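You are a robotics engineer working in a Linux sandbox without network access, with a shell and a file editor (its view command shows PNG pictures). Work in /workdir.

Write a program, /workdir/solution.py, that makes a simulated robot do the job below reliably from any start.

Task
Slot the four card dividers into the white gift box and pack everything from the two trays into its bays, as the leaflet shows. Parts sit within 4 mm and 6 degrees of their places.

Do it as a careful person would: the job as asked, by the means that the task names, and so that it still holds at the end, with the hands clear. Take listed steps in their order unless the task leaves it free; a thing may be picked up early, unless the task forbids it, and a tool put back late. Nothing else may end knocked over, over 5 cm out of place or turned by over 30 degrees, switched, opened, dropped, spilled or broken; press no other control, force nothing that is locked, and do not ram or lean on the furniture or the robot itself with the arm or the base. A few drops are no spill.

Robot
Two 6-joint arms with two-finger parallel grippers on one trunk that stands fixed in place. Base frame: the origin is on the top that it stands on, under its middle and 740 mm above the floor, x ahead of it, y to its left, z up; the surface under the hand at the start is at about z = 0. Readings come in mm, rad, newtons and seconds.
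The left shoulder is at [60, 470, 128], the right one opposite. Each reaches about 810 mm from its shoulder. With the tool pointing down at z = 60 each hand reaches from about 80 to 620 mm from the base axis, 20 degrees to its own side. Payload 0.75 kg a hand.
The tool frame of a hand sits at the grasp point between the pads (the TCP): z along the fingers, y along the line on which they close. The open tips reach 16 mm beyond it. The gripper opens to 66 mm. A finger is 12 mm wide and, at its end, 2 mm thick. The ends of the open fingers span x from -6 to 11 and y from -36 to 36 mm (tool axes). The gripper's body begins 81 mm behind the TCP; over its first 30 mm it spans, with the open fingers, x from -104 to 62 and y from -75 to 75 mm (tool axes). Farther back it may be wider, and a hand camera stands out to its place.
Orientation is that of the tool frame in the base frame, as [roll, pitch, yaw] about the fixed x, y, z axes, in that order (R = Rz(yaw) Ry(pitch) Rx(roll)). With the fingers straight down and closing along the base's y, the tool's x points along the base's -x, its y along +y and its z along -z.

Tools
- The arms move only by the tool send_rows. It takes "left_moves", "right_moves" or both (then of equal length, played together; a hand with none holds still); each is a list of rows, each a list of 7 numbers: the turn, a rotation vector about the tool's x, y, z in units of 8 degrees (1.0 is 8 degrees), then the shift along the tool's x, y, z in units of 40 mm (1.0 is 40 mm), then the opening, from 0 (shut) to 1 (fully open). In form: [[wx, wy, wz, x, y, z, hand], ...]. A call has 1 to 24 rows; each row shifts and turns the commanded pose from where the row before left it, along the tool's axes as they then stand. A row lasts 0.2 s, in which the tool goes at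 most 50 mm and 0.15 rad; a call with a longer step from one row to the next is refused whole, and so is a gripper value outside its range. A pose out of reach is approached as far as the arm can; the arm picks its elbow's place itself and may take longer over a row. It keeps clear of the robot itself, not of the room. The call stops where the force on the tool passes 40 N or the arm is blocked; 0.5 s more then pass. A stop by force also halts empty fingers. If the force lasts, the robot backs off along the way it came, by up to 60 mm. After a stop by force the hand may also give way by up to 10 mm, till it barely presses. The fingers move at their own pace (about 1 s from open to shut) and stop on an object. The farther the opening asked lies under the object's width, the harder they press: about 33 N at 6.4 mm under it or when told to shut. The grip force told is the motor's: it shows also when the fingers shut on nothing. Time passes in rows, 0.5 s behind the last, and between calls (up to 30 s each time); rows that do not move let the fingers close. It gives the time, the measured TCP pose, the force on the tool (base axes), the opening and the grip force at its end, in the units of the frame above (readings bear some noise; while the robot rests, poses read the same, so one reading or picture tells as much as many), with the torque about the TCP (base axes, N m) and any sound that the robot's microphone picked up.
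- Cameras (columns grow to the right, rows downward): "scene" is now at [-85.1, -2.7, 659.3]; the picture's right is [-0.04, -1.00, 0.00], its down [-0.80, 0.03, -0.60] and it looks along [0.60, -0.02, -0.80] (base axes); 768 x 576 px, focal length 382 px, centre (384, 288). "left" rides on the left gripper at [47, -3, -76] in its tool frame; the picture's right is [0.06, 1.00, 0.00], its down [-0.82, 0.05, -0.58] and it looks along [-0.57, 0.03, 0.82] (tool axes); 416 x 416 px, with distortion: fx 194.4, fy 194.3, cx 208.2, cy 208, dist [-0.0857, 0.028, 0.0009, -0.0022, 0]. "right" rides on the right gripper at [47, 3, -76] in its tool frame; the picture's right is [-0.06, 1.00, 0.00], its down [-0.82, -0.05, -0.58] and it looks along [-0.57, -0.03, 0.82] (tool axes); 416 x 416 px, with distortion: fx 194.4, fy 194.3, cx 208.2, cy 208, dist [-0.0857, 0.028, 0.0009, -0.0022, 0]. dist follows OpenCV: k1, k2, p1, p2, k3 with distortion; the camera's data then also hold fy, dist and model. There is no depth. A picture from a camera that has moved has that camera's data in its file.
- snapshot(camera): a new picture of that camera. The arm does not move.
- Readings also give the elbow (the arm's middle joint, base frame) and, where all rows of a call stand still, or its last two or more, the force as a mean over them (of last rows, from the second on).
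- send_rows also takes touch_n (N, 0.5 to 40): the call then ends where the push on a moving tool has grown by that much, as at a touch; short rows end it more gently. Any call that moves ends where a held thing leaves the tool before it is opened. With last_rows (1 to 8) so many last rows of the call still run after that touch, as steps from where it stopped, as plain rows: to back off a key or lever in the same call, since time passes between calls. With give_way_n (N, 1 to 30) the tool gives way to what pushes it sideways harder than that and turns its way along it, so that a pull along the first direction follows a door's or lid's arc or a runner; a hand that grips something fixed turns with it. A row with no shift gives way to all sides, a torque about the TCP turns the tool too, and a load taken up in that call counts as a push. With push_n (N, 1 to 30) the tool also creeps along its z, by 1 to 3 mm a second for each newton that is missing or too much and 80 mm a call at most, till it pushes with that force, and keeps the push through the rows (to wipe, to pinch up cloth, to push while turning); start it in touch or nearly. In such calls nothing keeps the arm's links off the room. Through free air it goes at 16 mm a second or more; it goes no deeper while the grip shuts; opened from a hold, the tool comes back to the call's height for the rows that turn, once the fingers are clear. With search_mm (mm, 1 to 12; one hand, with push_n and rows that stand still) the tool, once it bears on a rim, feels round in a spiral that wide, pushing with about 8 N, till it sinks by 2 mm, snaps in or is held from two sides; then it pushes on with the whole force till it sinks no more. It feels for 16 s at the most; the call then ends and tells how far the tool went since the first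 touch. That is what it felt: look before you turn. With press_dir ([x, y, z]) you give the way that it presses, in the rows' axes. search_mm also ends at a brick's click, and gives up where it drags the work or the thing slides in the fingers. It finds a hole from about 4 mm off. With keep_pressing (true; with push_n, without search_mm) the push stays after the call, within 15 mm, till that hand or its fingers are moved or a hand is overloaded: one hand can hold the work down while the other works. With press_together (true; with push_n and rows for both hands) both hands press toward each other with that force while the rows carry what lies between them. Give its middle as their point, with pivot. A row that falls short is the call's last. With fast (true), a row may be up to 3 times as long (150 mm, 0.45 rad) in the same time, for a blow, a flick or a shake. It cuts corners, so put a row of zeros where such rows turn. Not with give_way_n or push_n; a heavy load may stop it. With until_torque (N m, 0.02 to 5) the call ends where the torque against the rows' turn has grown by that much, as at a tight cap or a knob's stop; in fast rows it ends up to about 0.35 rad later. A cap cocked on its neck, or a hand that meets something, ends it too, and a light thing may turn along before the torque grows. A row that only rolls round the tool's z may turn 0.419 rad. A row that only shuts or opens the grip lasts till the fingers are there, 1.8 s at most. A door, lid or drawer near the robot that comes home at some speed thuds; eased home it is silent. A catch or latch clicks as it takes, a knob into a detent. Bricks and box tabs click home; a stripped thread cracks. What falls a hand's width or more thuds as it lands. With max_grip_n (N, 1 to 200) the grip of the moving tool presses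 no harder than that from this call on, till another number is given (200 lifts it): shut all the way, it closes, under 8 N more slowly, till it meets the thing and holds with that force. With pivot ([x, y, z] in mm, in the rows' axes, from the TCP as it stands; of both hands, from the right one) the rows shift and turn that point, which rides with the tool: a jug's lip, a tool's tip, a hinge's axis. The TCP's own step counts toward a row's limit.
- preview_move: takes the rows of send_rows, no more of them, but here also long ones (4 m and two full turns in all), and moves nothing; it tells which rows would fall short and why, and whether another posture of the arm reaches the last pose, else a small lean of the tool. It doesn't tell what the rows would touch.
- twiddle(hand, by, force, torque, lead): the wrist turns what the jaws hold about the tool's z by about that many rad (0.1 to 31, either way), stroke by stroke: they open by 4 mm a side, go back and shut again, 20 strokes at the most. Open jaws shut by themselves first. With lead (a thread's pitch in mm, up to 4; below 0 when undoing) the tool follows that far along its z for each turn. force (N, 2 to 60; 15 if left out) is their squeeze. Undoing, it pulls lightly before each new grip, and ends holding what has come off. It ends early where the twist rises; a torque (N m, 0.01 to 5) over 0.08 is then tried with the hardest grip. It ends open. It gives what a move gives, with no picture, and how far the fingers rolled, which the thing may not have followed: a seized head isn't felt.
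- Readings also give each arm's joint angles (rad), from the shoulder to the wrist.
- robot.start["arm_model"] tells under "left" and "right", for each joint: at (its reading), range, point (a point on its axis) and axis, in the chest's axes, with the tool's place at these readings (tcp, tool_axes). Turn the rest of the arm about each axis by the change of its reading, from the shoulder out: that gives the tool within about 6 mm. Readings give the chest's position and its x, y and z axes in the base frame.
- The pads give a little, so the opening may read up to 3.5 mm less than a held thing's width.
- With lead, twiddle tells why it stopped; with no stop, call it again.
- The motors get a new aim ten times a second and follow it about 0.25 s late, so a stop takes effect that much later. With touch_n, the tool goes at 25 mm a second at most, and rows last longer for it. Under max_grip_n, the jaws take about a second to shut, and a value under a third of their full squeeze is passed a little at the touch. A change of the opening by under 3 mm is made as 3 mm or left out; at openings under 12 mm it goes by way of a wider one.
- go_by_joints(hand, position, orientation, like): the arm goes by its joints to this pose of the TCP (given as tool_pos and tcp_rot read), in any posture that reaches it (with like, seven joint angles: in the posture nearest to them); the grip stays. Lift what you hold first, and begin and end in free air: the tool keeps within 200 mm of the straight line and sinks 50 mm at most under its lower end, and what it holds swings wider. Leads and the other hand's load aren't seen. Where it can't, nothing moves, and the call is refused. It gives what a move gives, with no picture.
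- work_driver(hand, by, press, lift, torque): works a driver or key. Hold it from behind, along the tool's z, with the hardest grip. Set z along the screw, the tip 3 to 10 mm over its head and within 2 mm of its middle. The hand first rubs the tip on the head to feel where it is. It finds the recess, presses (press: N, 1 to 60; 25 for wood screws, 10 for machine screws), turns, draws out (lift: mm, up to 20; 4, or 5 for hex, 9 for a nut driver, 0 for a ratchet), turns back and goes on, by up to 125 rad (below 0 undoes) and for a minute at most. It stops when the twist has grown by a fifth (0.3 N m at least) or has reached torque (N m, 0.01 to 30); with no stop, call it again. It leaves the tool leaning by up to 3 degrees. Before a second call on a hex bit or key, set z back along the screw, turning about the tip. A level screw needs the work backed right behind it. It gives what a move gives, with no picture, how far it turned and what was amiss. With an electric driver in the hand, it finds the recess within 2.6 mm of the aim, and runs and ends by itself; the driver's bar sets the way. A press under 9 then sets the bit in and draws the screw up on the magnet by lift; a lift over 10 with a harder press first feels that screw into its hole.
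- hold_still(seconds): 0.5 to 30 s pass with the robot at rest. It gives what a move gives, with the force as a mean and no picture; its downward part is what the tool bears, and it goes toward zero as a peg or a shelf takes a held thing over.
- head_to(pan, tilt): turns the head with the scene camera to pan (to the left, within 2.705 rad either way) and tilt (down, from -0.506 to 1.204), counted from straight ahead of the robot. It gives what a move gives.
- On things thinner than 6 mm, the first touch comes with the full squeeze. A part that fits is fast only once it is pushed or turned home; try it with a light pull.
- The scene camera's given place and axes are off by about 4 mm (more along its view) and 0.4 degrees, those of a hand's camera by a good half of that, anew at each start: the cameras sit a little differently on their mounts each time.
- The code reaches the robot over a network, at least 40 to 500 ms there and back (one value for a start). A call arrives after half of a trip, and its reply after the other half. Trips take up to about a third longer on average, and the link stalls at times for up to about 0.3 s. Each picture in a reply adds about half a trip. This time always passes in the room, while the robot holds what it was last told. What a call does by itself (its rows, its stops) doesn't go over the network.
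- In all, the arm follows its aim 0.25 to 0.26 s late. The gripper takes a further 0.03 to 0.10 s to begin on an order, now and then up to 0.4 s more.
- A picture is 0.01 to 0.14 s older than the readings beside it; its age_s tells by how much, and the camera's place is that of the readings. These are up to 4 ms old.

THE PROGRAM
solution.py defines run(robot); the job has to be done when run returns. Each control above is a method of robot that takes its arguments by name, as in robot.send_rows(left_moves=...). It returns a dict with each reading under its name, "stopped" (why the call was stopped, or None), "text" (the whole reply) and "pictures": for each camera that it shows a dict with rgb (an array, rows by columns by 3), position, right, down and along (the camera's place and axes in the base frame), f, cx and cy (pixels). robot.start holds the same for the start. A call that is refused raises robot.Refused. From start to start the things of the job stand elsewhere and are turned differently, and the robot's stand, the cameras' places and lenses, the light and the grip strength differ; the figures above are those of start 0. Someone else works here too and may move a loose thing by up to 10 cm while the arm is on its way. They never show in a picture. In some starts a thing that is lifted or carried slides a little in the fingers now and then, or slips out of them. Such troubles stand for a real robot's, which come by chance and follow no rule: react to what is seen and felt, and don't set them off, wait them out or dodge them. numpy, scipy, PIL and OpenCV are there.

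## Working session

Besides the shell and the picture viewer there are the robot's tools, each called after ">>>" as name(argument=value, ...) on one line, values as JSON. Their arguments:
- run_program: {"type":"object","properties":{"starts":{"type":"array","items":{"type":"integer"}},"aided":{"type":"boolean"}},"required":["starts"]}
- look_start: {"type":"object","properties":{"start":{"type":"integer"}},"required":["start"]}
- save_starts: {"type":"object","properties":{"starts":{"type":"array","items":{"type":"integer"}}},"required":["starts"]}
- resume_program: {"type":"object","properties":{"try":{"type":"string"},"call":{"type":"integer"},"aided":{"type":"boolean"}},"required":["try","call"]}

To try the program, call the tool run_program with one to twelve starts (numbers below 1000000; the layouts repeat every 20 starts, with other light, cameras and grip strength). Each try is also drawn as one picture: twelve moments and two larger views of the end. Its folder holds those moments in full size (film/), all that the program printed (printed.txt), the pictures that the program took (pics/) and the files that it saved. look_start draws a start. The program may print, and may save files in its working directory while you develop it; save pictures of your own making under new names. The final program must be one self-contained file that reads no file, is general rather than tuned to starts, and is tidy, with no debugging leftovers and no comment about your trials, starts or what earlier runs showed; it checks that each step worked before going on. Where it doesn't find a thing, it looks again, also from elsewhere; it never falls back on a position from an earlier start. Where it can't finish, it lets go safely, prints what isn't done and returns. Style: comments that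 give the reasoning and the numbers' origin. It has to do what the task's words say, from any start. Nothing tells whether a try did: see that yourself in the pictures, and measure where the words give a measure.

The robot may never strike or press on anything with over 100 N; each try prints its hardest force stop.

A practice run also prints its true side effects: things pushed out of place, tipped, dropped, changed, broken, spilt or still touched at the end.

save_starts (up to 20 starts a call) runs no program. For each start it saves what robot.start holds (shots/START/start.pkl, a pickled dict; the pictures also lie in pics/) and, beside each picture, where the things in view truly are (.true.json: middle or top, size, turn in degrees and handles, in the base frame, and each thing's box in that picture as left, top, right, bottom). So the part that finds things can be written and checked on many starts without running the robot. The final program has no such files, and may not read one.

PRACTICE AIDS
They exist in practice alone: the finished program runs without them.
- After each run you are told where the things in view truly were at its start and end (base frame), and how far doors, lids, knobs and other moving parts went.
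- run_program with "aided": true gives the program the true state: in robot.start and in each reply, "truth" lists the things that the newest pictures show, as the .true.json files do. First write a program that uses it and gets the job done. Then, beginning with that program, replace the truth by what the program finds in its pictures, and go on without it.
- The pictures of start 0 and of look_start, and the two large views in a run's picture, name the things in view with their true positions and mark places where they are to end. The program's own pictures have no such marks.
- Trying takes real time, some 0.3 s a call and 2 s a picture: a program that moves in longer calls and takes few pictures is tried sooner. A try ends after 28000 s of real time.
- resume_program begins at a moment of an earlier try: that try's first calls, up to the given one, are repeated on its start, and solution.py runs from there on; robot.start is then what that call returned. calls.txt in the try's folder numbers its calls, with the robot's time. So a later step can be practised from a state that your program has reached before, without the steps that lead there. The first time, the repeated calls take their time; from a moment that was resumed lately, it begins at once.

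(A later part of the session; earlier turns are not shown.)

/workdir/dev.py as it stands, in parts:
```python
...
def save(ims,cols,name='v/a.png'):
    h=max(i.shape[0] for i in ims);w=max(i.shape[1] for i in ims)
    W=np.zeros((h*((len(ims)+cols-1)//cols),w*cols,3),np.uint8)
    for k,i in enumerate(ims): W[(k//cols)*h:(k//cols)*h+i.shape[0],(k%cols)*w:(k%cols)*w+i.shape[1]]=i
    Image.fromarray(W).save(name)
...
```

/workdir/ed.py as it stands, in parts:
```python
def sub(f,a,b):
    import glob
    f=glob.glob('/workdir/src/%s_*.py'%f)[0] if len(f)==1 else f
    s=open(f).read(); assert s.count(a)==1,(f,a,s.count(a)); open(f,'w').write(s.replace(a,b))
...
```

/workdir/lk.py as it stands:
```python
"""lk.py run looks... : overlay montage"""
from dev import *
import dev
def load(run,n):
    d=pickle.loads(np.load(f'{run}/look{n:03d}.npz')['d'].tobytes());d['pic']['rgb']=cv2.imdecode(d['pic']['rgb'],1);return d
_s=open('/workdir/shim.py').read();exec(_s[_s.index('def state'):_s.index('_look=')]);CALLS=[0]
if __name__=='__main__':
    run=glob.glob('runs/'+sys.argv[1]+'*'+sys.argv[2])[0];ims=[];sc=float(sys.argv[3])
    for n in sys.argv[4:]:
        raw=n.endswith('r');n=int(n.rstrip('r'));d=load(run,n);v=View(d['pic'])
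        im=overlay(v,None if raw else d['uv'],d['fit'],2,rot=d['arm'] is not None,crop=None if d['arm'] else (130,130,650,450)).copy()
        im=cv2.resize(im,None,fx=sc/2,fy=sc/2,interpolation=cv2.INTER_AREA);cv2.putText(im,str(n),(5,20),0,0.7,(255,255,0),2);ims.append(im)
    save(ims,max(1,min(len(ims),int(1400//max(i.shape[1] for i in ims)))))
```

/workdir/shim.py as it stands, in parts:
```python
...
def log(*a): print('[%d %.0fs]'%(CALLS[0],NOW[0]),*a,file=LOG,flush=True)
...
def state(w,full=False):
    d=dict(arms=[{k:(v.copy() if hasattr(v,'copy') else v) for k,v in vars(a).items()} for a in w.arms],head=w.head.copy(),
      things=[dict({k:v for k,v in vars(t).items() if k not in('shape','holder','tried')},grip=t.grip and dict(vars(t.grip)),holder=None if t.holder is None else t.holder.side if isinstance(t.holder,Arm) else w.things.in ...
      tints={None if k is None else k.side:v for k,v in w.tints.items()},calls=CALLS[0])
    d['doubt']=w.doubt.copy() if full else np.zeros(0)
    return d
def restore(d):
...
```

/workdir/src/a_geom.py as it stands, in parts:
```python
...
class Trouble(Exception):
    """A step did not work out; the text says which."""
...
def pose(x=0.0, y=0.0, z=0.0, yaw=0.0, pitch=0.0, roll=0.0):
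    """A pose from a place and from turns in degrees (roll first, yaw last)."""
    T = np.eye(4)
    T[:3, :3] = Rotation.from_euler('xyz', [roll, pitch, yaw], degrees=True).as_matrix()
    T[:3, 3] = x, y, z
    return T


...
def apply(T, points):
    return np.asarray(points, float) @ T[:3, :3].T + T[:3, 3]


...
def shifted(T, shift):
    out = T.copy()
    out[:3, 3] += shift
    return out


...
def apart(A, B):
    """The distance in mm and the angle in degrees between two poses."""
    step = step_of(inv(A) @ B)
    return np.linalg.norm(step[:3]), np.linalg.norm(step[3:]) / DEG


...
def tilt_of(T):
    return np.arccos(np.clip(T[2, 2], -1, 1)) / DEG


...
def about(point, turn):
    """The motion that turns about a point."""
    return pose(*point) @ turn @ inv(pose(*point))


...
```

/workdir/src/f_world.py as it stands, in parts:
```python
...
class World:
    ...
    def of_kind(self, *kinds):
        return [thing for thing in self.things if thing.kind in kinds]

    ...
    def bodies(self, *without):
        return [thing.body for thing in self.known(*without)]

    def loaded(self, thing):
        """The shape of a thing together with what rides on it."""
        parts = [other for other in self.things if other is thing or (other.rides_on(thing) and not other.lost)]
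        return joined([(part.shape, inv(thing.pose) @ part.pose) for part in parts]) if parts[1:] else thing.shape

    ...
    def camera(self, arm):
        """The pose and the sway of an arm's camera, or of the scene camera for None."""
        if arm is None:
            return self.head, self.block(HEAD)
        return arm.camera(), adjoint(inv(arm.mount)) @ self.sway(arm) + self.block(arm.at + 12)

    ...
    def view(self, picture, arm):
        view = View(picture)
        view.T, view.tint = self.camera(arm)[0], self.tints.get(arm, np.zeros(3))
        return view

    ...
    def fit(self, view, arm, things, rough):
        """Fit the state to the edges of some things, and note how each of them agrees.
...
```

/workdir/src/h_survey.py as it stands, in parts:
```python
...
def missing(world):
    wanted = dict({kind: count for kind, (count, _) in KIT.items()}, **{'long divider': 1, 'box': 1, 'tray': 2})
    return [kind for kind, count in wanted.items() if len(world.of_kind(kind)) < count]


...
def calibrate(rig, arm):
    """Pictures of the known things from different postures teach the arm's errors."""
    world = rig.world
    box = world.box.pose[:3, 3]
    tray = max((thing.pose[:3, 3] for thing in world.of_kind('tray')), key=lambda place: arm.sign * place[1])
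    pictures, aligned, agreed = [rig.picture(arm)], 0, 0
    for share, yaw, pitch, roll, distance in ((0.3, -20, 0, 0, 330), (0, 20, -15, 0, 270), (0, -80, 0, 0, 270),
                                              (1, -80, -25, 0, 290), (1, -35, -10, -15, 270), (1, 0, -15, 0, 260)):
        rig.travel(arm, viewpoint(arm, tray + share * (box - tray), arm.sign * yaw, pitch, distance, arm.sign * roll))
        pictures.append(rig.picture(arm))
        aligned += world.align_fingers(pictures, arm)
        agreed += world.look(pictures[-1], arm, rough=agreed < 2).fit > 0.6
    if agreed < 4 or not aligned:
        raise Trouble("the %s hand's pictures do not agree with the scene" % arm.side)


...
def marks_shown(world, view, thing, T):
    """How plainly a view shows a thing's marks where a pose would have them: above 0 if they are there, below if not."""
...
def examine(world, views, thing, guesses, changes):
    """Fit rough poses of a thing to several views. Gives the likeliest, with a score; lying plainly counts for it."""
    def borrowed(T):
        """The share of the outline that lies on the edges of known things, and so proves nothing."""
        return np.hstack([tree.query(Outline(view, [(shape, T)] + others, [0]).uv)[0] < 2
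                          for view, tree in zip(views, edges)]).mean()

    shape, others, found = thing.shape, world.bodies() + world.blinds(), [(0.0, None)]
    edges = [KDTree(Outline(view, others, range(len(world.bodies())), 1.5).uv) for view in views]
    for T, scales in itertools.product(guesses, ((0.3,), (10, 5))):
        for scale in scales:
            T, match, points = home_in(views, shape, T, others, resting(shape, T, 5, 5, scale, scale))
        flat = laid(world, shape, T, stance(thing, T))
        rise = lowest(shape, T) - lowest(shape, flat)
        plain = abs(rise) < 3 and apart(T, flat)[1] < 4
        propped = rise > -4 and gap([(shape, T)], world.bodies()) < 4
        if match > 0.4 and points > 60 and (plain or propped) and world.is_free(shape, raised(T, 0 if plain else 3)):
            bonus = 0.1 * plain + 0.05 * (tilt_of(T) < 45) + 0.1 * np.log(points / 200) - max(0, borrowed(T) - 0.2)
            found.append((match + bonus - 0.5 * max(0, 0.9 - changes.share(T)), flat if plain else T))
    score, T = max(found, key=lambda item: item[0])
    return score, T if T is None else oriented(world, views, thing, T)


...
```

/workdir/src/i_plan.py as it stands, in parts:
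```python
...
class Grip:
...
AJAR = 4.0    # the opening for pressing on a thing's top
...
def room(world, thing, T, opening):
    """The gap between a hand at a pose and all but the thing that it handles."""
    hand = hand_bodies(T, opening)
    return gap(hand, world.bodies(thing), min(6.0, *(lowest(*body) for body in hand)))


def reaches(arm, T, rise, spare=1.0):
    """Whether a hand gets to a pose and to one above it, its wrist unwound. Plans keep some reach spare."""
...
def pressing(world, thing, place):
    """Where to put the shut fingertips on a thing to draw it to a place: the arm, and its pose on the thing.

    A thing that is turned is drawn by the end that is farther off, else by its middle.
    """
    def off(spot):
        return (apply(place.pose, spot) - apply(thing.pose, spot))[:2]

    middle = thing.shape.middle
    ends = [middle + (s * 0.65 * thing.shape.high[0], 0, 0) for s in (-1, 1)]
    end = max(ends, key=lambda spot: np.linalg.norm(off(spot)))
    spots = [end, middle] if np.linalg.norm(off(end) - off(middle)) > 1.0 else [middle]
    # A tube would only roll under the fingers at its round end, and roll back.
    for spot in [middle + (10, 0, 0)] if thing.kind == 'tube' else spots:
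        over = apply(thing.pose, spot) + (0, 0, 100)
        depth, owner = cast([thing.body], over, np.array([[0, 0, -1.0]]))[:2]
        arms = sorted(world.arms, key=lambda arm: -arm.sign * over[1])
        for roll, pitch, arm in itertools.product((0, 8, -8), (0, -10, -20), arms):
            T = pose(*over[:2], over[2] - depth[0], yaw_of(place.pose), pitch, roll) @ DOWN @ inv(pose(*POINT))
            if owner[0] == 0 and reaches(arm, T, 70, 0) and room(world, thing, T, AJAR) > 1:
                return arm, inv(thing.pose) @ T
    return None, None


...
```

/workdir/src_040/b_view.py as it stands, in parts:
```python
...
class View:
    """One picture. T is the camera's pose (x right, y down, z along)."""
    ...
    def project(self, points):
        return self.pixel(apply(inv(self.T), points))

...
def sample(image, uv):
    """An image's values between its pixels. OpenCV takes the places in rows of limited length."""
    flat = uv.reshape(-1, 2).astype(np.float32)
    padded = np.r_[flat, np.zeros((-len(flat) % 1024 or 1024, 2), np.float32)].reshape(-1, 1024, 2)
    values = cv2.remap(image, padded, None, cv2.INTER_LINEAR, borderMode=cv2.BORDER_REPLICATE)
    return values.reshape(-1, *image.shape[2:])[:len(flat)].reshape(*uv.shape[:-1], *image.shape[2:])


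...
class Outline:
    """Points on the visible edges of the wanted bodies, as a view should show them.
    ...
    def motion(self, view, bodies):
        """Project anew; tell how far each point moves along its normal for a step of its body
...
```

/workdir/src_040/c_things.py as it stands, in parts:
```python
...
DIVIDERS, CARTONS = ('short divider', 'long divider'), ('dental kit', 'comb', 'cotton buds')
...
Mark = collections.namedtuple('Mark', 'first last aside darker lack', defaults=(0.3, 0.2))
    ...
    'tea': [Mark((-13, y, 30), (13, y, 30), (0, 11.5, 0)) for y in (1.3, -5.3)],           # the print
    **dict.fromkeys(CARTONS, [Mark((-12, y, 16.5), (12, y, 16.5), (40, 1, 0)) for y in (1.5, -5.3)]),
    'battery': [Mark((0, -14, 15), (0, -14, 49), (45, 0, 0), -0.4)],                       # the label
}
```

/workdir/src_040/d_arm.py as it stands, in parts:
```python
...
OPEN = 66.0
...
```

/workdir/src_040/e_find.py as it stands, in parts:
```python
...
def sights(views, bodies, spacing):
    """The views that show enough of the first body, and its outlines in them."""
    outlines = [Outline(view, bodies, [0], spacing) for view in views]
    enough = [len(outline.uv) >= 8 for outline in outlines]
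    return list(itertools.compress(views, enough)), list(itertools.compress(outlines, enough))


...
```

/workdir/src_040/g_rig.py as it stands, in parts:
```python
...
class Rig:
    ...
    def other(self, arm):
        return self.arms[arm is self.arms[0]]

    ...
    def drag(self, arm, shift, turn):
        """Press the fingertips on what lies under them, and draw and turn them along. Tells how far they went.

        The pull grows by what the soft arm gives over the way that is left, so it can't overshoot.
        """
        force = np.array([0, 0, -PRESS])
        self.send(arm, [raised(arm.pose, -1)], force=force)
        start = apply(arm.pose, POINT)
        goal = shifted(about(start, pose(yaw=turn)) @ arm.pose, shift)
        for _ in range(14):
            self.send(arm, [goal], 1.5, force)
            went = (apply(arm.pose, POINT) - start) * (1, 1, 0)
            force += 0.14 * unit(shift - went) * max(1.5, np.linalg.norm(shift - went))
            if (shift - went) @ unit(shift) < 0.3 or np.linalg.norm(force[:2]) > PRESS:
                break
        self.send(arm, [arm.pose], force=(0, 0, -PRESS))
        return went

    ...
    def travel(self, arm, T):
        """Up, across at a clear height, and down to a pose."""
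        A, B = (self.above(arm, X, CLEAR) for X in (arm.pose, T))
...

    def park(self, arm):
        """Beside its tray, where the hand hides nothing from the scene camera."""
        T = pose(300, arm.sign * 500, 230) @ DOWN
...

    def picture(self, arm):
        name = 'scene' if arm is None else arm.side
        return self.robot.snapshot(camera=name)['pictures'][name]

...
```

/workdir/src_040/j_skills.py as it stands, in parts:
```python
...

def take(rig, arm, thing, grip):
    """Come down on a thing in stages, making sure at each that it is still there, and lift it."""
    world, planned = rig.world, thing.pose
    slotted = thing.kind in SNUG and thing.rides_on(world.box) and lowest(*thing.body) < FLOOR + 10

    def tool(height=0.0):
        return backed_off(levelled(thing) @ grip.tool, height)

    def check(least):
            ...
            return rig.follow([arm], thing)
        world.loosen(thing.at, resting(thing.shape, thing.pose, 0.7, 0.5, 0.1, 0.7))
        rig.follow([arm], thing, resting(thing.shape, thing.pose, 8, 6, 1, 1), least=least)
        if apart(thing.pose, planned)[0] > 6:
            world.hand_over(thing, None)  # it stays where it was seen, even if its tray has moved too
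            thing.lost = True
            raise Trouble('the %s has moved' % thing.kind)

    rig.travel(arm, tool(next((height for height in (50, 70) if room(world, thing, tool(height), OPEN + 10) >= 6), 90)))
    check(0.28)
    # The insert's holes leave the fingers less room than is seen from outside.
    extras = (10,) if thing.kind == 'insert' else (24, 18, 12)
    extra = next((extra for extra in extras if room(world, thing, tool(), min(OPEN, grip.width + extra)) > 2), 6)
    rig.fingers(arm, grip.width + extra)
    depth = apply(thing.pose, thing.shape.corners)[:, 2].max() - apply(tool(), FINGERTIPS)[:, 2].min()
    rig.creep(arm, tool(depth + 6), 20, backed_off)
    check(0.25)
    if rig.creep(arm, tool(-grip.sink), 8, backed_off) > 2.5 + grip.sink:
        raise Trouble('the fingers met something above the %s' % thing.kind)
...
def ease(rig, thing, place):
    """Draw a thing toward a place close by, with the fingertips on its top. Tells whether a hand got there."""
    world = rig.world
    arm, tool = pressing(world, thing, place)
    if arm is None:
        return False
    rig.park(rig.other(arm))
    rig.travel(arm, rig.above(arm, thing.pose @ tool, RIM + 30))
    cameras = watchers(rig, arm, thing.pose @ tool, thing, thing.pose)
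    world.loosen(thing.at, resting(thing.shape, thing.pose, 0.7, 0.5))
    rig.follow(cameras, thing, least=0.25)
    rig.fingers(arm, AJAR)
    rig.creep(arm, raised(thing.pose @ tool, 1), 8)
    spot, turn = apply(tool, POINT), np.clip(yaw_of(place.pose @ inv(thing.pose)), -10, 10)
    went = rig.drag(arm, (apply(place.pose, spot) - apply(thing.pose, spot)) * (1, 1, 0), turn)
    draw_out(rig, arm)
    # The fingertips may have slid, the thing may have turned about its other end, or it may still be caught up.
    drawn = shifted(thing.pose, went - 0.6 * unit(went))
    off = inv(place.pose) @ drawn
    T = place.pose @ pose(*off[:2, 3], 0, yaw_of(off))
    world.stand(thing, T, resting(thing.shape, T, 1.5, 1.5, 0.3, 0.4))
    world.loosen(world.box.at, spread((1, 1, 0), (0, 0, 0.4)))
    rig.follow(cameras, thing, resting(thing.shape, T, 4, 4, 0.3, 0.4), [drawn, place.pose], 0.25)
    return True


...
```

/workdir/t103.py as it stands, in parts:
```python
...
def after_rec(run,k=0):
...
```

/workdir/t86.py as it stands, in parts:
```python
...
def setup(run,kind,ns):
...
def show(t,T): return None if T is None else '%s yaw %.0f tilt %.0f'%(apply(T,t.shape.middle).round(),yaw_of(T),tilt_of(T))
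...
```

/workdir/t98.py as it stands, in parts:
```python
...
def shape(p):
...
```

```bash
cd /workdir && grep -E "==|TROUBLE|RECOV|route|EASED|drag|STEP|STOPPED|PLACED" runs/040_start52/log.txt | sed -n '/^.431/,/STEP/p' | sed -E 's/ +/ /g; s/ [0-9]+s\]/]/' | cut -c1-130; grep -E "^.2(3[89]|4[0-2]|5[5-9]|6[0-2]) " runs/040_start52/log.txt | cut -c1-100; rm -f v/a.png; python3 - <<'EOF'
from lk import *
ims=[load('runs/040_start52',n)['pic']['rgb'][::-1,::-1] for n in (60,68,121)]+[load('runs/040_start57',n)['pic']['rgb'][::-1,::-1] for n in (80,)]
save([i[100:] for i in ims],2)
EOF
```

```text
[431] == take dental kit left [107.8 220.3 8.3] grip [-4.4 0. 24.4] [ 0. -16. -89.3] w 27
[439] TROUBLE the dental kit is not where it should be
[451] RECOVERED dental kit 3 s [123.9 163.1 8.2] yaw 90 tilt 180 
[451] route 16.7 s [110. 220. 16.5 166.3 -68.9 0. ]
[451] == take dental kit left [123.9 163.1 8.2] grip [ 0. 0. -7.6] [ 0. -0. -90.5] w 27.0
[463] TROUBLE the left arm cannot reach [110. 220. 140.]
[468] TROUBLE there is no room for the dental kit
[468] TROUBLE there is no room for the dental kit
[468] TROUBLE there is no room for the dental kit
[468] TROUBLE there is no room for the dental kit
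[468] TROUBLE there is no room for the dental kit
[468] TROUBLE there is no room for the dental kit
[468] TROUBLE there is no room for the dental kit
[468] TROUBLE there is no room for the dental kit
[468] TROUBLE there is no room for the dental kit
[468] TROUBLE there is no room for the dental kit
[468] TROUBLE there is no room for the dental kit
[468] TROUBLE there is no room for the dental kit
[468] TROUBLE there is no room for the dental kit
[468] TROUBLE there is no room for the dental kit
[468] TROUBLE there is no room for the dental kit
[468] TROUBLE there is no room for the dental kit
[468] TROUBLE there is no room for the dental kit
[468] TROUBLE there is no room for the dental kit
[468] TROUBLE there is no room for the dental kit
[468] TROUBLE there is no room for the dental kit
[468] TROUBLE there is no room for the dental kit
[468] TROUBLE there is no room for the dental kit
[468] TROUBLE there is no room for the dental kit
[468] TROUBLE there is no room for the dental kit
[468] TROUBLE there is no room for the dental kit
[468] TROUBLE there is no room for the dental kit
[468] TROUBLE there is no room for the dental kit
[468] TROUBLE there is no room for the dental kit
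[468] TROUBLE there is no room for the dental kit
[468] TROUBLE there is no room for the dental kit
[468] TROUBLE there is no room for the dental kit
[468] TROUBLE there is no room for the dental kit
[468] TROUBLE there is no room for the dental kit
[468] TROUBLE there is no room for the dental kit
[468] TROUBLE there is no room for the dental kit
[468] TROUBLE there is no room for the dental kit
[468] TROUBLE there is no room for the dental kit
[468] TROUBLE there is no room for the dental kit
[468] TROUBLE there is no room for the dental kit
[468] TROUBLE there is no room for the dental kit
[468] TROUBLE there is no room for the dental kit
[468] TROUBLE there is no room for the dental kit
[468] TROUBLE there is no room for the dental kit
[468] TROUBLE there is no room for the dental kit
[468] TROUBLE there is no room for the dental kit
[468] TROUBLE there is no room for the dental kit
[468] TROUBLE there is no room for the dental kit
[468] TROUBLE there is no room for the dental kit
[468] TROUBLE there is no room for the dental kit
[468] TROUBLE there is no room for the dental kit
[468] TROUBLE there is no room for the dental kit
[468] TROUBLE there is no room for the dental kit
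[468] TROUBLE there is no room for the dental kit
[468] TROUBLE there is no room for the dental kit
[468] TROUBLE there is no room for the dental kit
[468] TROUBLE there is no room for the dental kit
[468] TROUBLE there is no room for the dental kit
[468] TROUBLE there is no room for the dental kit
[468] TROUBLE there is no room for the dental kit
[468] TROUBLE there is no room for the dental kit
[468] TROUBLE there is no room for the dental kit
[468] TROUBLE there is no room for the dental kit
[468] TROUBLE there is no room for the dental kit
[468] TROUBLE there is no room for the dental kit
[468] TROUBLE there is no room for the dental kit
[468] TROUBLE there is no room for the dental kit
[468] TROUBLE there is no room for the dental kit
[468] TROUBLE there is no room for the dental kit
[468] TROUBLE there is no room for the dental kit
[468] TROUBLE there is no room for the dental kit
[468] TROUBLE there is no room for the dental kit
[468] TROUBLE there is no room for the dental kit
[468] TROUBLE there is no room for the dental kit
[468] TROUBLE there is no room for the dental kit
[468] TROUBLE there is no room for the dental kit
[468] TROUBLE there is no room for the dental kit
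[468] TROUBLE there is no room for the dental kit
[468] TROUBLE there is no room for the dental kit
[468] TROUBLE there is no room for the dental kit
[468] TROUBLE there is no room for the dental kit
[468] TROUBLE there is no room for the dental kit
[468] TROUBLE there is no room for the dental kit
[468] TROUBLE there is no room for the dental kit
[468] TROUBLE there is no room for the dental kit
[468] TROUBLE there is no room for the dental kit
[468] TROUBLE there is no room for the dental kit
[468] TROUBLE there is no room for the dental kit
[468] TROUBLE there is no room for the dental kit
[468] TROUBLE there is no room for the dental kit
[468] TROUBLE there is no room for the dental kit
[468] TROUBLE there is no room for the dental kit
[468] TROUBLE there is no room for the dental kit
[468] TROUBLE there is no room for the dental kit
[468] TROUBLE there is no room for the dental kit
[468] TROUBLE there is no room for the dental kit
[468] TROUBLE there is no room for the dental kit
[468] TROUBLE there is no room for the dental kit
[468] TROUBLE there is no room for the dental kit
[468] TROUBLE there is no room for the dental kit
[468] TROUBLE there is no room for the dental kit
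[468] TROUBLE there is no room for the dental kit
[468] TROUBLE there is no room for the dental kit
[468] TROUBLE there is no room for the dental kit
[468] TROUBLE there is no room for the dental kit
[468] TROUBLE there is no room for the dental kit
[468] TROUBLE there is no room for the dental kit
[468] TROUBLE there is no room for the dental kit
[468] TROUBLE there is no room for the dental kit
[468] TROUBLE there is no room for the dental kit
[468] TROUBLE there is no room for the dental kit
[468] TROUBLE there is no room for the dental kit
[468] TROUBLE there is no room for the dental kit
[468] TROUBLE there is no room for the dental kit
[468] TROUBLE there is no room for the dental kit
[468] TROUBLE there is no room for the dental kit
[468] TROUBLE there is no room for the dental kit
[468] TROUBLE there is no room for the dental kit
[468] TROUBLE there is no room for the dental kit
[468] TROUBLE there is no room for the dental kit
[468] TROUBLE there is no room for the dental kit
[468] TROUBLE there is no room for the dental kit
[468] TROUBLE there is no room for the dental kit
[468] TROUBLE there is no room for the dental kit
[468] TROUBLE there is no room for the dental kit
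[468] TROUBLE there is no room for the dental kit
[468] TROUBLE there is no room for the dental kit
[468] TROUBLE there is no room for the dental kit
[468] TROUBLE there is no room for the dental kit
[468] TROUBLE there is no room for the dental kit
[468] TROUBLE there is no room for the dental kit
[468] TROUBLE there is no room for the dental kit
[468] TROUBLE there is no room for the dental kit
[468] TROUBLE there is no room for the dental kit
[468] TROUBLE there is no room for the dental kit
[468] TROUBLE there is no room for the dental kit
[468] TROUBLE there is no room for the dental kit
[468] TROUBLE there is no room for the dental kit
[468] TROUBLE there is no room for the dental kit
[468] TROUBLE there is no room for the dental kit
[468] TROUBLE there is no room for the dental kit
[468] TROUBLE there is no room for the dental kit
[468] TROUBLE there is no room for the dental kit
[468] TROUBLE there is no room for the dental kit
[482] PLACED dental kit 0.88/109 [ 0. -0.4 0. -0. 0.1 0.1]
[482] route 12.4 s [ 110. -220. 16.5 166.3 -68.9 0. ]
[483] == take dental kit right [135.2 -0.3 8.2] grip [ 0. 0. -7.6] [ 0. 0.1 44.9] w 27.0
[511] PLACED dental kit 0.79/106 [0.8 0.1 0. 0. 0.1 0.1]
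[511] route 2.6 s [ 104.2 -214.2 56. 100.8 -41.8 100.8]
[511] == take dental kit right [ 110.5 -220.6 8.2] grip [24.7 0. -2.9] [ -0. -44.9 134.9] w 27.0
[538] PLACED dental kit 0.82/46 [-0. 0.1 -0.1 -0. 0. -0. ]
[538] route 1.1 s [135. 0. 0. 0. 0. 0.]
[538] == take dental kit right [ 109.9 -220. 56. ] grip [34.4 0. 24.4] [ 0.1 -74. 134.9] w 27
[567] PLACED dental kit 0.58/111 [ 0.1 -0.2 0. 0. 0. 0.3]
[567] TROUBLE the dental kit does not stay in its place
[567] STEP FAILED the dental kit does not stay in its place
[242 546s] STOPPED stopped in row 3 (right hand): the force on the tool passed its limit at 40 N (th
[242 546s] TROUBLE the right arm was stopped: stopped in row 3 (right hand): the force on the tool p
[260 609s]   force [ 0.  0. -3.] tip [ 217.6 -211.5   15.6]
[261 613s]   force [ 0.  0. -3.] tip [ 185.7 -217.9   17.7]
[262 614s]   force [ 0.  0. -3.] tip [ 168.6 -226.1   20.8]
[262 614s]  drag [-14.9   0.9  -0. ] 0.2 went [-31.9  -6.5   0. ]
```

View /workdir/v/a.png

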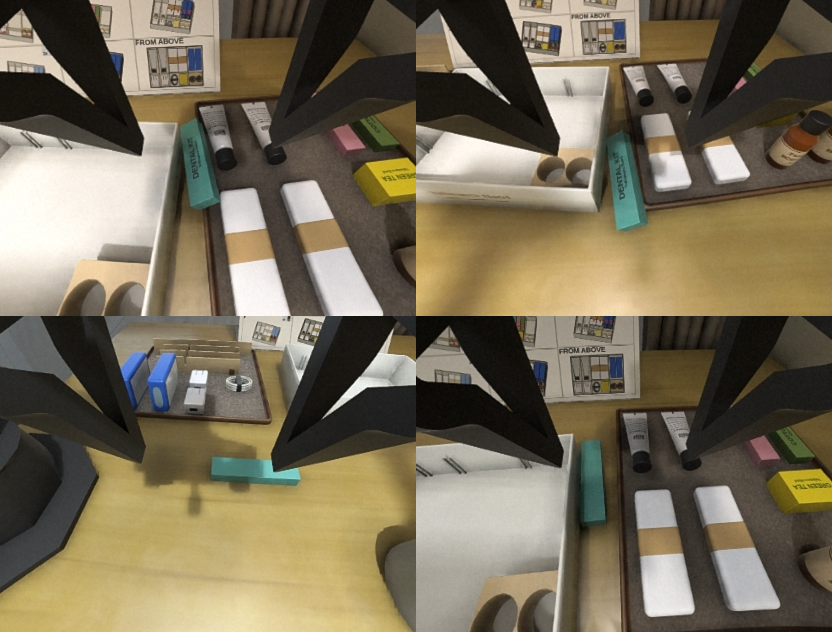

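```bash
cd /workdir && rm -f v/a.png; python3 - <<'EOF'
from lk import *
ims=[load('runs/040_start52',n)['pic']['rgb'][::-1,::-1] for n in (79,80,81,87,88,89)]
save([i[150:390,60:356] for i in ims],3)
EOF
```

```text
(no output)
```

View /workdir/v/a.png

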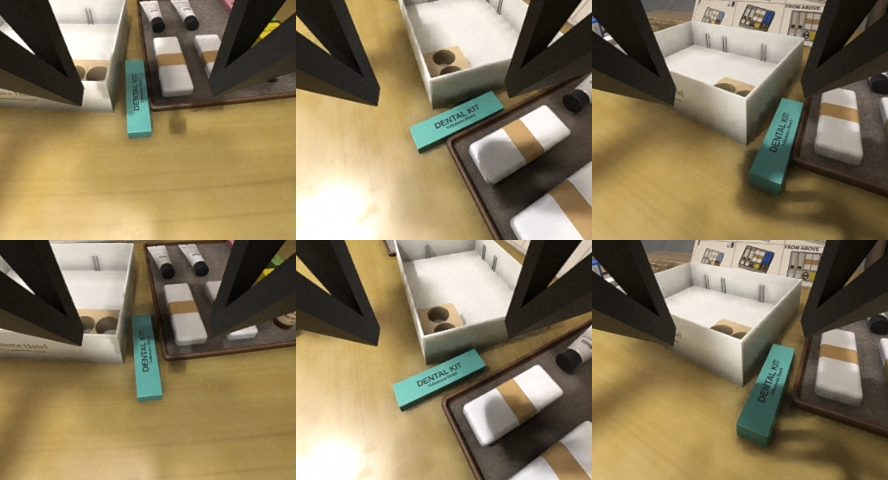

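```bash
cd /workdir && cat > t104.py <<'EOF'
from t103 import *
run='runs/040_start52'
w,t=after_rec(run,3);T=t.pose
w,views,t,tr=setup(run,'dental kit',[78,79,80,81])
for X in [T]+[T@about(t.shape.middle,pose(**{a:180})) for a in ('yaw','pitch','roll')]:
    print(show(t,X),['%.2f'%marks_shown(w,v,t,X) for v in views],'%.3f'%(apart(X,t.pose)[1]/1000))
    if tilt_of(X)<10:
        for v in views: print(np.array([np.log(sample(v.smooth,v.project(apply(X,np.linspace((-12,y,16.5),(12,y,16.5),9)+np.outer((0,-1,1),(40,1,0))[:,None])))).mean((1,2)) for y in (1.5,-5.3)]).ravel())
EOF
OMP_NUM_THREADS=1 timeout 200 python3 t104.py
```

```text
[ 228. -206.    8.] yaw 2 tilt 180 ['0.00', '0.00', '0.00'] 0.147
[ 228. -206.    8.] yaw -178 tilt 180 ['0.00', '0.00', '0.00'] 0.180
[ 228. -206.    8.] yaw -178 tilt 0 ['0.00', '-0.29', '-0.28'] 0.177
[4.58 4.8  5.19 4.68 4.81 5.15]
[4.89 4.92 5.23 5.   4.89 5.21]
[4.82 4.97 4.48 4.96 4.95 4.44]
[ 228. -206.    8.] yaw 2 tilt 0 ['0.00', '0.11', '-0.28'] 0.033
[4.54 5.16 4.81 4.51 5.18 4.8 ]
[4.84 5.18 4.9  4.84 5.24 4.93]
[4.8  4.44 4.96 4.81 4.52 4.98]
```

```bash
cd /workdir && cat > t104.py <<'EOF'
from t103 import *
ys=np.arange(-13,13.1,2)
print(ys)
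for run,k,kind,ns in (('runs/040_start52',3,'dental kit',[78,79,80,81]),):
  w,t=after_rec(run,k);T=t.pose
  w,views,t,tr=setup(run,kind,ns)
  X=T@about(t.shape.middle,pose(roll=180))
  for v in views:
    p=np.array([np.log(sample(v.smooth,v.project(apply(X,np.linspace((-12,y,16.5),(12,y,16.5),19))))).mean() for y in ys]);print(p-p.max())
for run in ('runs/032_start41','runs/032_start47','runs/032_start50'):
  for n in (11,12):
    d=load(run,n);w=restore(d['after']);v=w.view(d['pic'],w.arms[1])
    for t in w.of_kind('comb','cotton buds')[n-11:n-10]:
      p=np.array([np.log(sample(v.smooth,v.project(apply(t.pose,np.linspace((-12,y,16.5),(12,y,16.5),19))))).mean() for y in ys]);print(p-p.max(),t.kind,'%.2f'%marks_shown(w,v,t,t.pose))
EOF
OMP_NUM_THREADS=1 timeout 200 python3 t104.py
```

```text
[-13. -11.  -9.  -7.  -5.  -3.  -1.   1.   3.   5.   7.   9.  11.  13.]
[-0.21 -0.07 -0.09 -0.25 -0.19 -0.06 -0.2  -0.21 -0.2  -0.1   0.   -0.02 -0.01 -0.08]
[-0.13  0.   -0.02 -0.27 -0.22 -0.07 -0.28 -0.28 -0.26 -0.15 -0.06 -0.07 -0.05 -0.28]
[-0.13 -0.    0.   -0.25 -0.16 -0.02 -0.26 -0.22 -0.2  -0.09 -0.01 -0.02 -0.03 -0.2 ]
[-0.17 -0.05 -0.06 -0.12 -0.13 -0.12 -0.17 -0.24 -0.21 -0.1  -0.02  0.   -0.04 -0.19] cotton buds 0.00
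[-0.4  -0.2  -0.21 -0.37 -0.39 -0.22 -0.38 -0.42 -0.37 -0.21 -0.05 -0.02  0.   -0.08] comb 1.48
[-0.14 -0.04 -0.06 -0.12 -0.13 -0.12 -0.17 -0.22 -0.19 -0.09 -0.02  0.   -0.05 -0.21] cotton buds 0.20
[-0.58 -0.35 -0.35 -0.5  -0.51 -0.35 -0.48 -0.47 -0.4  -0.22 -0.05 -0.01  0.   -0.12] comb 1.47
[-0.17 -0.03 -0.07 -0.18 -0.15 -0.11 -0.19 -0.28 -0.26 -0.12 -0.02  0.   -0.03 -0.2 ] cotton buds 0.00
[-0.23 -0.09 -0.1  -0.32 -0.3  -0.11 -0.38 -0.35 -0.37 -0.23 -0.02 -0.01  0.   -0.08] comb 1.47
```

```bash
cd /workdir && sed -n 178,325p src/f_world.py; grep -n "blinds" src/[h-k]*.py | cut -c1-170
```

```text
        arm.pose = arm.true(arm.q)

    def hand_over(self, thing, holder):
        """From now on the thing rides with another holder."""
        change, sway, T = np.eye(len(self.doubt)), self.sway(thing), thing.pose
        thing.holder, thing.local = holder, T if holder is None else inv(holder.pose) @ T
        change[thing.at:thing.at + 6] = sway - adjoint(inv(thing.local)) @ self.sway(holder)
        self.doubt = change @ self.doubt @ change.T

    def put(self, thing, holder, local, doubt):
        """Believe a thing to be somewhere new, whatever was believed before."""
        thing.holder, thing.local, thing.lost = holder, local, False
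        self.loosen(thing.at, doubt, 0.0)

    def stand(self, thing, T, doubt):
        """Believe a thing to rest at a pose, and to ride with what lies under it."""
        holder = None if thing.kind in FURNITURE else self.ground(apply(T, thing.shape.middle))
        self.put(thing, holder, T if holder is None else inv(holder.pose) @ T, doubt)

    def view(self, picture, arm):
        view = View(picture)
        view.T, view.tint = self.camera(arm)[0], self.tints.get(arm, np.zeros(3))
        return view

    def blinds(self):
        return [body for arm in self.arms for body in arm.bodies(FINGER_BLINDS)]

    def rough_step(self, view, arm, things):
        """Where a camera's pose is much in doubt, the step of the state that brings it near."""
        bodies = [thing.body for thing in things] + self.blinds()
        sway = self.camera(arm)[1]
        doubt = sway @ self.doubt @ sway.T + spread(3, 0.2)
        step = hunt([view], [Outline(view, bodies, range(len(things)), 9.0)], bodies, view.T, doubt)
        return self.doubt @ sway.T @ np.linalg.solve(doubt, -step)

    def fit(self, view, arm, things, rough):
        """Fit the state to the edges of some things, and note how each of them agrees.

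        Gives the step that was made and the doubt that is left.
        """
        information, total = np.linalg.inv(self.doubt), np.zeros(len(self.doubt))
        if rough:
            total = self.rough_step(view, arm, things)
            self.shift(total)
        view.fit = 0.0
        for thing in things:
            thing.match, thing.points = 0.0, 0
        for limit in (9, 6, 4, 3) if rough else (12, 6, 3):
            view.T, camera_sway = self.camera(arm)
            bodies = [thing.body for thing in things] + self.blinds()
            outline = Outline(view, bodies, range(len(things)))
            if len(outline.uv) < 10:
                return total, self.doubt
            of_body, of_camera = outline.motion(view, bodies)
            design = of_camera @ camera_sway
            for number, thing in enumerate(things):
                design[outline.body == number] += of_body[outline.body == number] @ self.sway(thing)
            reach = np.clip(1.5 + 2.5 * np.sqrt((design @ self.doubt * design).sum(1)), 2, limit)
            # From close by, the errors of the shapes count for more than those of the picture.
            finest = np.maximum(0.7, 1.2 * np.linalg.norm(of_body[:, :3], axis=1))
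            widths = [np.maximum(finest, reach * share) for share in (0.5, 0.4, 0.3, 0.22)]
            step, normal, fit = settle(design, *outline.find_edges(view, reach), information, -total, widths)
            self.shift(step)
            total = total + step
        view.T, view.fit = self.camera(arm)[0], fit.mean()
        outline.motion(view, [thing.body for thing in things] + self.blinds())
        light = outline.colours.min(2) > np.log(60)
        if light.any() and view.fit > 0.45:
            view.tint = view.tint + 0.7 * np.median((outline.seen(view) - outline.colours)[light], axis=0)
        for number in np.unique(outline.body):
            things[number].match = agreement(view, outline, fit, number)
            things[number].points = (outline.body == number).sum()
        doubt = np.linalg.inv(normal)
        return total, (doubt + doubt.T) / 2

    def look(self, picture, arm, rough=False):
        """Learn from one picture. A thing that plainly isn't there is left out, lest it mislead."""
        things = self.known()
        for thing in things:
            # No shape is exact, so many pictures must not add up to certainty.
            self.loosen(thing.at, spread((0.1, 0.1, 0.02), (0.02, 0.02, 0.05)))
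        self.loosen(HEAD if arm is None else arm.at + 18, spread(0.1, 0.03))
        view = self.view(picture, arm)
        step, doubt = self.fit(view, arm, things, rough)
        there = self.known(*(thing for thing in things if self.support(thing) < (0.3 if thing.kind in FURNITURE else 0.2)))
        if 0 < len(there) < len(things) and not rough:
            self.shift(-step)
            view = self.view(picture, arm)
            doubt = self.fit(view, arm, there, rough)[1]
        self.doubt, self.tints[arm] = doubt, view.tint
        return view

    def look_together(self, pictures, arms):
        """Learn from the pictures of several hands, and note how each thing agrees with all of them."""
        views, sums = [], np.zeros((len(self.things), 2))
        for picture, arm in zip(pictures, arms):
            views.append(self.look(picture, arm))
            sums += [(thing.match * thing.points, thing.points) for thing in self.things]
        for thing, (total, points) in zip(self.things, sums):
            thing.match, thing.points = total / max(points, 1), points
        return views

    def chase(self, views, thing, doubt, perches=()):
        """Seek a thing within a wide doubt of its pose, or caught up near some perches. Believe only a far better match."""
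        shape, others = self.loaded(thing), self.bodies(thing) + self.blinds()
        _, before, shown = snap(views, shape, thing.pose, others, spread(0.3, 0.2), [2.5])
        if before > (0.7 if perches else 0.6):
            return False
        # A slight tilt is more often a misfit than a thing that has caught on something.
        fits = [fit for fit in (home_in(views, shape, T, others, resting(shape, T, 5, 5, 4, 7)) for T in perches)
                if (apply(fit[0], shape.corners) - apply(thing.pose, shape.corners))[:, 2].max() > 5]
        fits += [home_in(views, shape, thing.pose, others, doubt)] + snaps(views, shape, thing.pose, others, doubt, 30)
        # What is held stands out from the rest, so less proves enough; but not the white tube over the white box.
        margin = 0.11 if thing.holder in self.arms and thing.kind != 'tube' else 0.18
        for T, match, points in sorted(fits, key=lambda fit: -fit[1]):
            sunk = thing.kind not in FURNITURE and lowest(shape, T) < self.level(shape, T) - 2.5
            better = match > max(0.4, before + margin) and points > np.clip(0.6 * shown, 25, 200)
            if better and not sunk and self.is_free(thing.shape, T, thing):
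                thing.local = thing.local @ inv(thing.pose) @ T
                self.loosen(thing.at, doubt / 16)
                return True
        return False

    def align_fingers(self, pictures, arm):
        """The open fingers' tips show how the camera sits on the hand. Tells whether they were made out.

        In the mean of several pictures the fingers stay sharp while the background fades.
        """
        view = View(dict(pictures[0], rgb=np.mean([picture['rgb'] for picture in pictures], axis=0)))
        fingers, step = hand_bodies(pose(z=1000), OPEN, FINGERS)[:2], np.zeros(6)
        for reach in (None, 6, 3, 2):
            view.T = pose(z=1000) @ arm.mount @ twist(step)
            outline = Outline(view, fingers, [0, 1], 1.5)
            outline.keep((outline.local[:, 2] > -20) & (outline.owners < 0).any(0))
            if reach is None:
                step -= hunt([view], [outline], fingers, view.T, MOUNT)
                continue
            more, normal, fit = settle(outline.motion(view, fingers)[1], *outline.find_edges(view, reach),
                                       np.linalg.inv(MOUNT), -step, np.maximum(0.7, reach * np.array([0.5, 0.35, 0.25])))
            step += more
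        if fit.mean() > 0.85:
            self.learn(self.block(arm.at + 12), step - arm.error[12:18], np.linalg.inv(normal) + spread(0.3, 0.1))
        return fit.mean() > 0.85
src/h_survey.py:46:    others, turns, found = world.bodies() + world.blinds(), turns_of(shape, T, turn), []
src/h_survey.py:161:        self.shape, self.others, self.view = thing.shape, world.bodies(thing) + world.blinds(), copy.copy(view)
src/h_survey.py:206:        depth = cast([(thing.shape, T)] + world.bodies(thing) + world.blinds(), origin, unit(rays))[0]
src/h_survey.py:231:    shape, others, found = thing.shape, world.bodies() + world.blinds(), [(0.0, None)]
```

```bash
cd /workdir && cat > e76.py <<'EOF'
from ed import *
sub('e','outlines = [Outline(view, bodies, [0], spacing) for view in views]','outlines = [Outline(view, bodies + view.blinds, [0], spacing) for view in views]')
sub('f','''        view.T, view.tint = self.camera(arm)[0], self.tints.get(arm, np.zeros(3))
        return view

    def blinds(self):
''','''        view.T, view.tint, view.blinds = self.camera(arm)[0], self.tints.get(arm, np.zeros(3)), self.blinds()
        return view

    def blinds(self):
        """The parts of the robot that may hide something."""
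''')
sub('f','''        view.T, view.fit = self.camera(arm)[0], fit.mean()
        outline.motion(view, [thing.body for thing in things] + self.blinds())''','''        view.T, view.fit, view.blinds = self.camera(arm)[0], fit.mean(), self.blinds()
        outline.motion(view, [thing.body for thing in things])''')
sub('f','self.loaded(thing), self.bodies(thing) + self.blinds()','self.loaded(thing), self.bodies(thing)')
sub('h','others, turns, found = world.bodies() + world.blinds(), turns_of','others, turns, found = world.bodies(), turns_of')
sub('h','thing.shape, world.bodies(thing) + world.blinds(), copy','thing.shape, world.bodies(thing) + view.blinds, copy')
sub('h','world.bodies(thing) + world.blinds(), origin','world.bodies(thing) + view.blinds, origin')
sub('h','thing.shape, world.bodies() + world.blinds(), [(0.0, None)]','thing.shape, world.bodies(), [(0.0, None)]')
sub('h','Outline(view, [(shape, T)] + others, [0])','Outline(view, [(shape, T)] + others + view.blinds, [0])')
sub('h','Outline(view, others, range(len(world.bodies())), 1.5)','Outline(view, others + view.blinds, range(len(others)), 1.5)')
sub('c','''    **dict.fromkeys(CARTONS, [Mark((-12, y, 16.5), (12, y, 16.5), (40, 1, 0)) for y in (1.5, -5.3)]),
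''','''    **dict.fromkeys(CARTONS, [Mark((-12, 0.5, 16.5), (12, 0.5, 16.5), (0, 10, 0), 0.15),
                              Mark((-12, -6.3, 16.5), (12, -6.3, 16.5), (0, 3.3, 0), 0.1, 0)]),
''')
sub('i','itertools.product((0, 8, -8), (0, -10, -20), arms)','itertools.product((0, 8, -8, 18, -18), (0, -10, -20), arms)')
sub('i','''            if owner[0] == 0 and reaches(arm, T, 70, 0) and room(world, thing, T, AJAR) > 1:''','''            if (owner[0] == 0 and reaches(arm, T, 70, 0) and reaches(arm, shifted(T, (*off(spot), 0)), 50, 0)
                    and room(world, thing, T, AJAR) > 1):''')
sub('k','for _ in range(14):','for _ in range(22):')
sub('g','''    def picture(self, arm):''','''    def overview(self):
        """A picture of the whole scene."""
        for arm in self.arms:
            self.park(arm)
        return self.picture(None)

    def picture(self, arm):''')
sub('h','''    world = rig.world
    for arm in rig.arms:
        rig.park(arm)
    for turn in (12, 45):
        if missing(world):
            picture = rig.picture(None)
''','''    world = rig.world
    for turn in (12, 45):
        if missing(world):
            picture = rig.overview()
''')
sub('h','''    world = rig.world
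    for arm in rig.arms:
        rig.park(arm)
    picture = rig.picture(None)
''','''    world, picture = rig.world, rig.overview()
''')
sub('j','''    rig.travel(arm, tool(next((height for height in (50, 70) if room(world, thing, tool(height), OPEN + 10) >= 6), 90)))
    check(0.28)
''','''    overview = View(rig.overview())
    rig.travel(arm, tool(next((height for height in (50, 70) if room(world, thing, tool(height), OPEN + 10) >= 6), 90)))
    check(0.28)
    if thing.points == 0 and not slotted:
        thing.lost = True
        raise Trouble('the %s is not to be seen' % thing.kind)
    thing.before = overview, thing.pose
''')
sub('j','''        rig.park(rig.other(arm))
        take(rig, arm, thing, grip)''','''        take(rig, arm, thing, grip)''')
sub('shim.py',"if k not in('shape','holder','tried')","if k not in('shape','holder','tried','before')")
EOF
python3 e76.py; grep -n "def motion" -A14 src/b_view.py; grep -h -A3 "== take" runs/03[02]_*/log.txt | grep follow | awk '{split($5,a,"/"); if (a[2]<30) print $4,$5}' | sort | uniq -c | head -20
```

```text
120:    def motion(self, view, bodies):
121-        """Project anew; tell how far each point moves along its normal for a step of its body
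122-        and for one of the camera."""
123-        P = apply(inv(view.T), self.points(bodies))
124-        self.uv = view.pixel(P)
125-        pull = np.stack([((view.pixel(P + 0.05 * axis) - self.uv) * self.normal).sum(1) / 0.05
126-                         for axis in np.eye(3)], 1)
127-        turns = np.array([T[:3, :3] for _, T in bodies])[self.body]
128-        on_body = np.einsum('nji,nj->ni', turns, pull @ view.T[:3, :3].T)
129-        by_turn = np.cross(self.local, on_body)
130-        by_turn[np.array([shape.is_round for shape, _ in bodies])[self.body], 2] = 0
131-        return np.c_[on_body, by_turn], -np.c_[pull, np.cross(P, pull)]
132-
133-    def seen(self, view):
134-        """The log of the colours that the picture has on both sides of each point."""
```

```bash
cd /workdir && export OMP_NUM_THREADS=1 OPENBLAS_NUM_THREADS=1; (timeout 1500 python3 t101.py 040_52 040_54:0 040_56 040_57 040_58 030_25 030_31 030_36 030_37 032_42 032_45 > o0.txt 2>&1 &  timeout 1500 python3 t101.py 040_59 031_21 031_22 031_23 031_24 031_25 031_26 031_27 > o1.txt 2>&1 & ) ; grep -E "==|TROUBLE|RECOV|route|EASED|drag|STEP|PLACED|gripped" runs/040_start55/log.txt | sed -n '/^.443/,/STEP/p' | sed -E 's/ +/ /g; s/ [0-9]+s\]/]/' | cut -c1-130 | uniq | head -40
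```

```text
[443] RECOVERED insert 59 s [257. -87.4 37. ] yaw 72 tilt 90 TRUE [-59.1 -5.7 37.1] yaw 72 tilt 90 est [-59.3 -5.2 37.1]
[443] route 1.6 s [ 110. -235. 33. -90. -0. -0.]
[443] == take insert right [257. -87.4 37. ] grip [ 0. -19.2 15.1] [ 0. 0. 72.4] w 30.100000000000016
[455] TROUBLE the insert is not in the hand
[461] route 1.7 s [ 110. -235. 33. -90. -0. -0.]
[461] == take insert right [256.7 -87.4 36.6] grip [ 0. -19.2 15.1] [-0.9 0.2 71.4] w 30.100000000000016
[469] TROUBLE the fingers met something above the insert
[476] route 1.6 s [ 110. -235. 33. -90. -0. -0.]
[476] == take insert right [256.8 -86.8 36. ] grip [ 0. -19.2 15.1] [-1.1 0.2 71.1] w 30.100000000000016
[484] TROUBLE the fingers met something above the insert
[491] route 1.7 s [124.4 -10.6 33. -84.9 35.2 -35.2]
[491] == take insert right [256.9 -86.5 36. ] grip [ 4.3 -18.5 15.1] [-1.1 15.2 70.8] w 30.100000000000016
[502] gripped 28.3 7.6 [-0. 3.2 0.9 -0.2 -0.1 -0.5]
[503] TROUBLE the right arm was stopped: stopped in row 4 (right hand): the held thing left the tool; the commanded pose is now th
[508] TROUBLE there is no room for the insert
[509] TROUBLE the insert is not in the hand
[522] RECOVERED insert 56 s [134. 49.7 15. ] yaw 3 tilt 180 
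[522] route 1.5 s [ 120.6 -230.6 33. 41.8 -100.8 -100.8]
[522] == take insert right [134. 49.7 15. ] grip [0. 9.6 4.6] [ 0. 30. -87.] w 54.00000000000001
[533] gripped 53.6 7.4 [ 0. -0.3 -0.2 0. 0.1 0.2]
[535] TROUBLE there is no room for the insert
[549] PLACED insert 0.38/128 [-2. 0.3 0.2 0.2 -0.6 1.2]
[549] route 1.5 s [ 99.4 209.4 33. 41.8 100.8 100.8]
[550] == take insert left [132.2 -2.2 29.4] grip [ 0. 16.6 9. ] [ 0.1 30.2 -1.3] w 54.00000000000001
[552] TROUBLE the insert is not where it should be
[562] RECOVERED insert 57 s [136.1 -0. 15. ] yaw 91 tilt 180 
[562] route 1.3 s [ 99.4 -209.4 33. 84.9 35.2 35.2]
[563] == take insert left [136.1 -0. 15. ] grip [0. 9.6 4.6] [-0. 30. 1.1] w 54.00000000000001
[573] gripped 53.6 7.8 [-0.5 0.2 2.3 -0.1 0.6 -0.1]
[575] TROUBLE the left arm cannot reach [ 104. -214. 160.]
[579] TROUBLE there is no room for the insert
[580] TROUBLE the left arm was stopped: out of reach
[587] TROUBLE there is no room for the insert
[588] TROUBLE the left arm was stopped: out of reach
[594] TROUBLE there is no room for the insert
[596] TROUBLE there is no room for the insert
[601] TROUBLE there is no room for the insert
[616] PLACED insert 0.60/80 [ 0.6 -0.1 0.2 -0. 0.2 -0.1]
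[616] route 1.8 s [110. 235. 33. 90. 0. 0.]
[616] == take insert left [135.3 -0.6 33. ] grip [ 0. 19.2 15. ] [ -0. 0.1 -44.8] w 30.100000000000023
```

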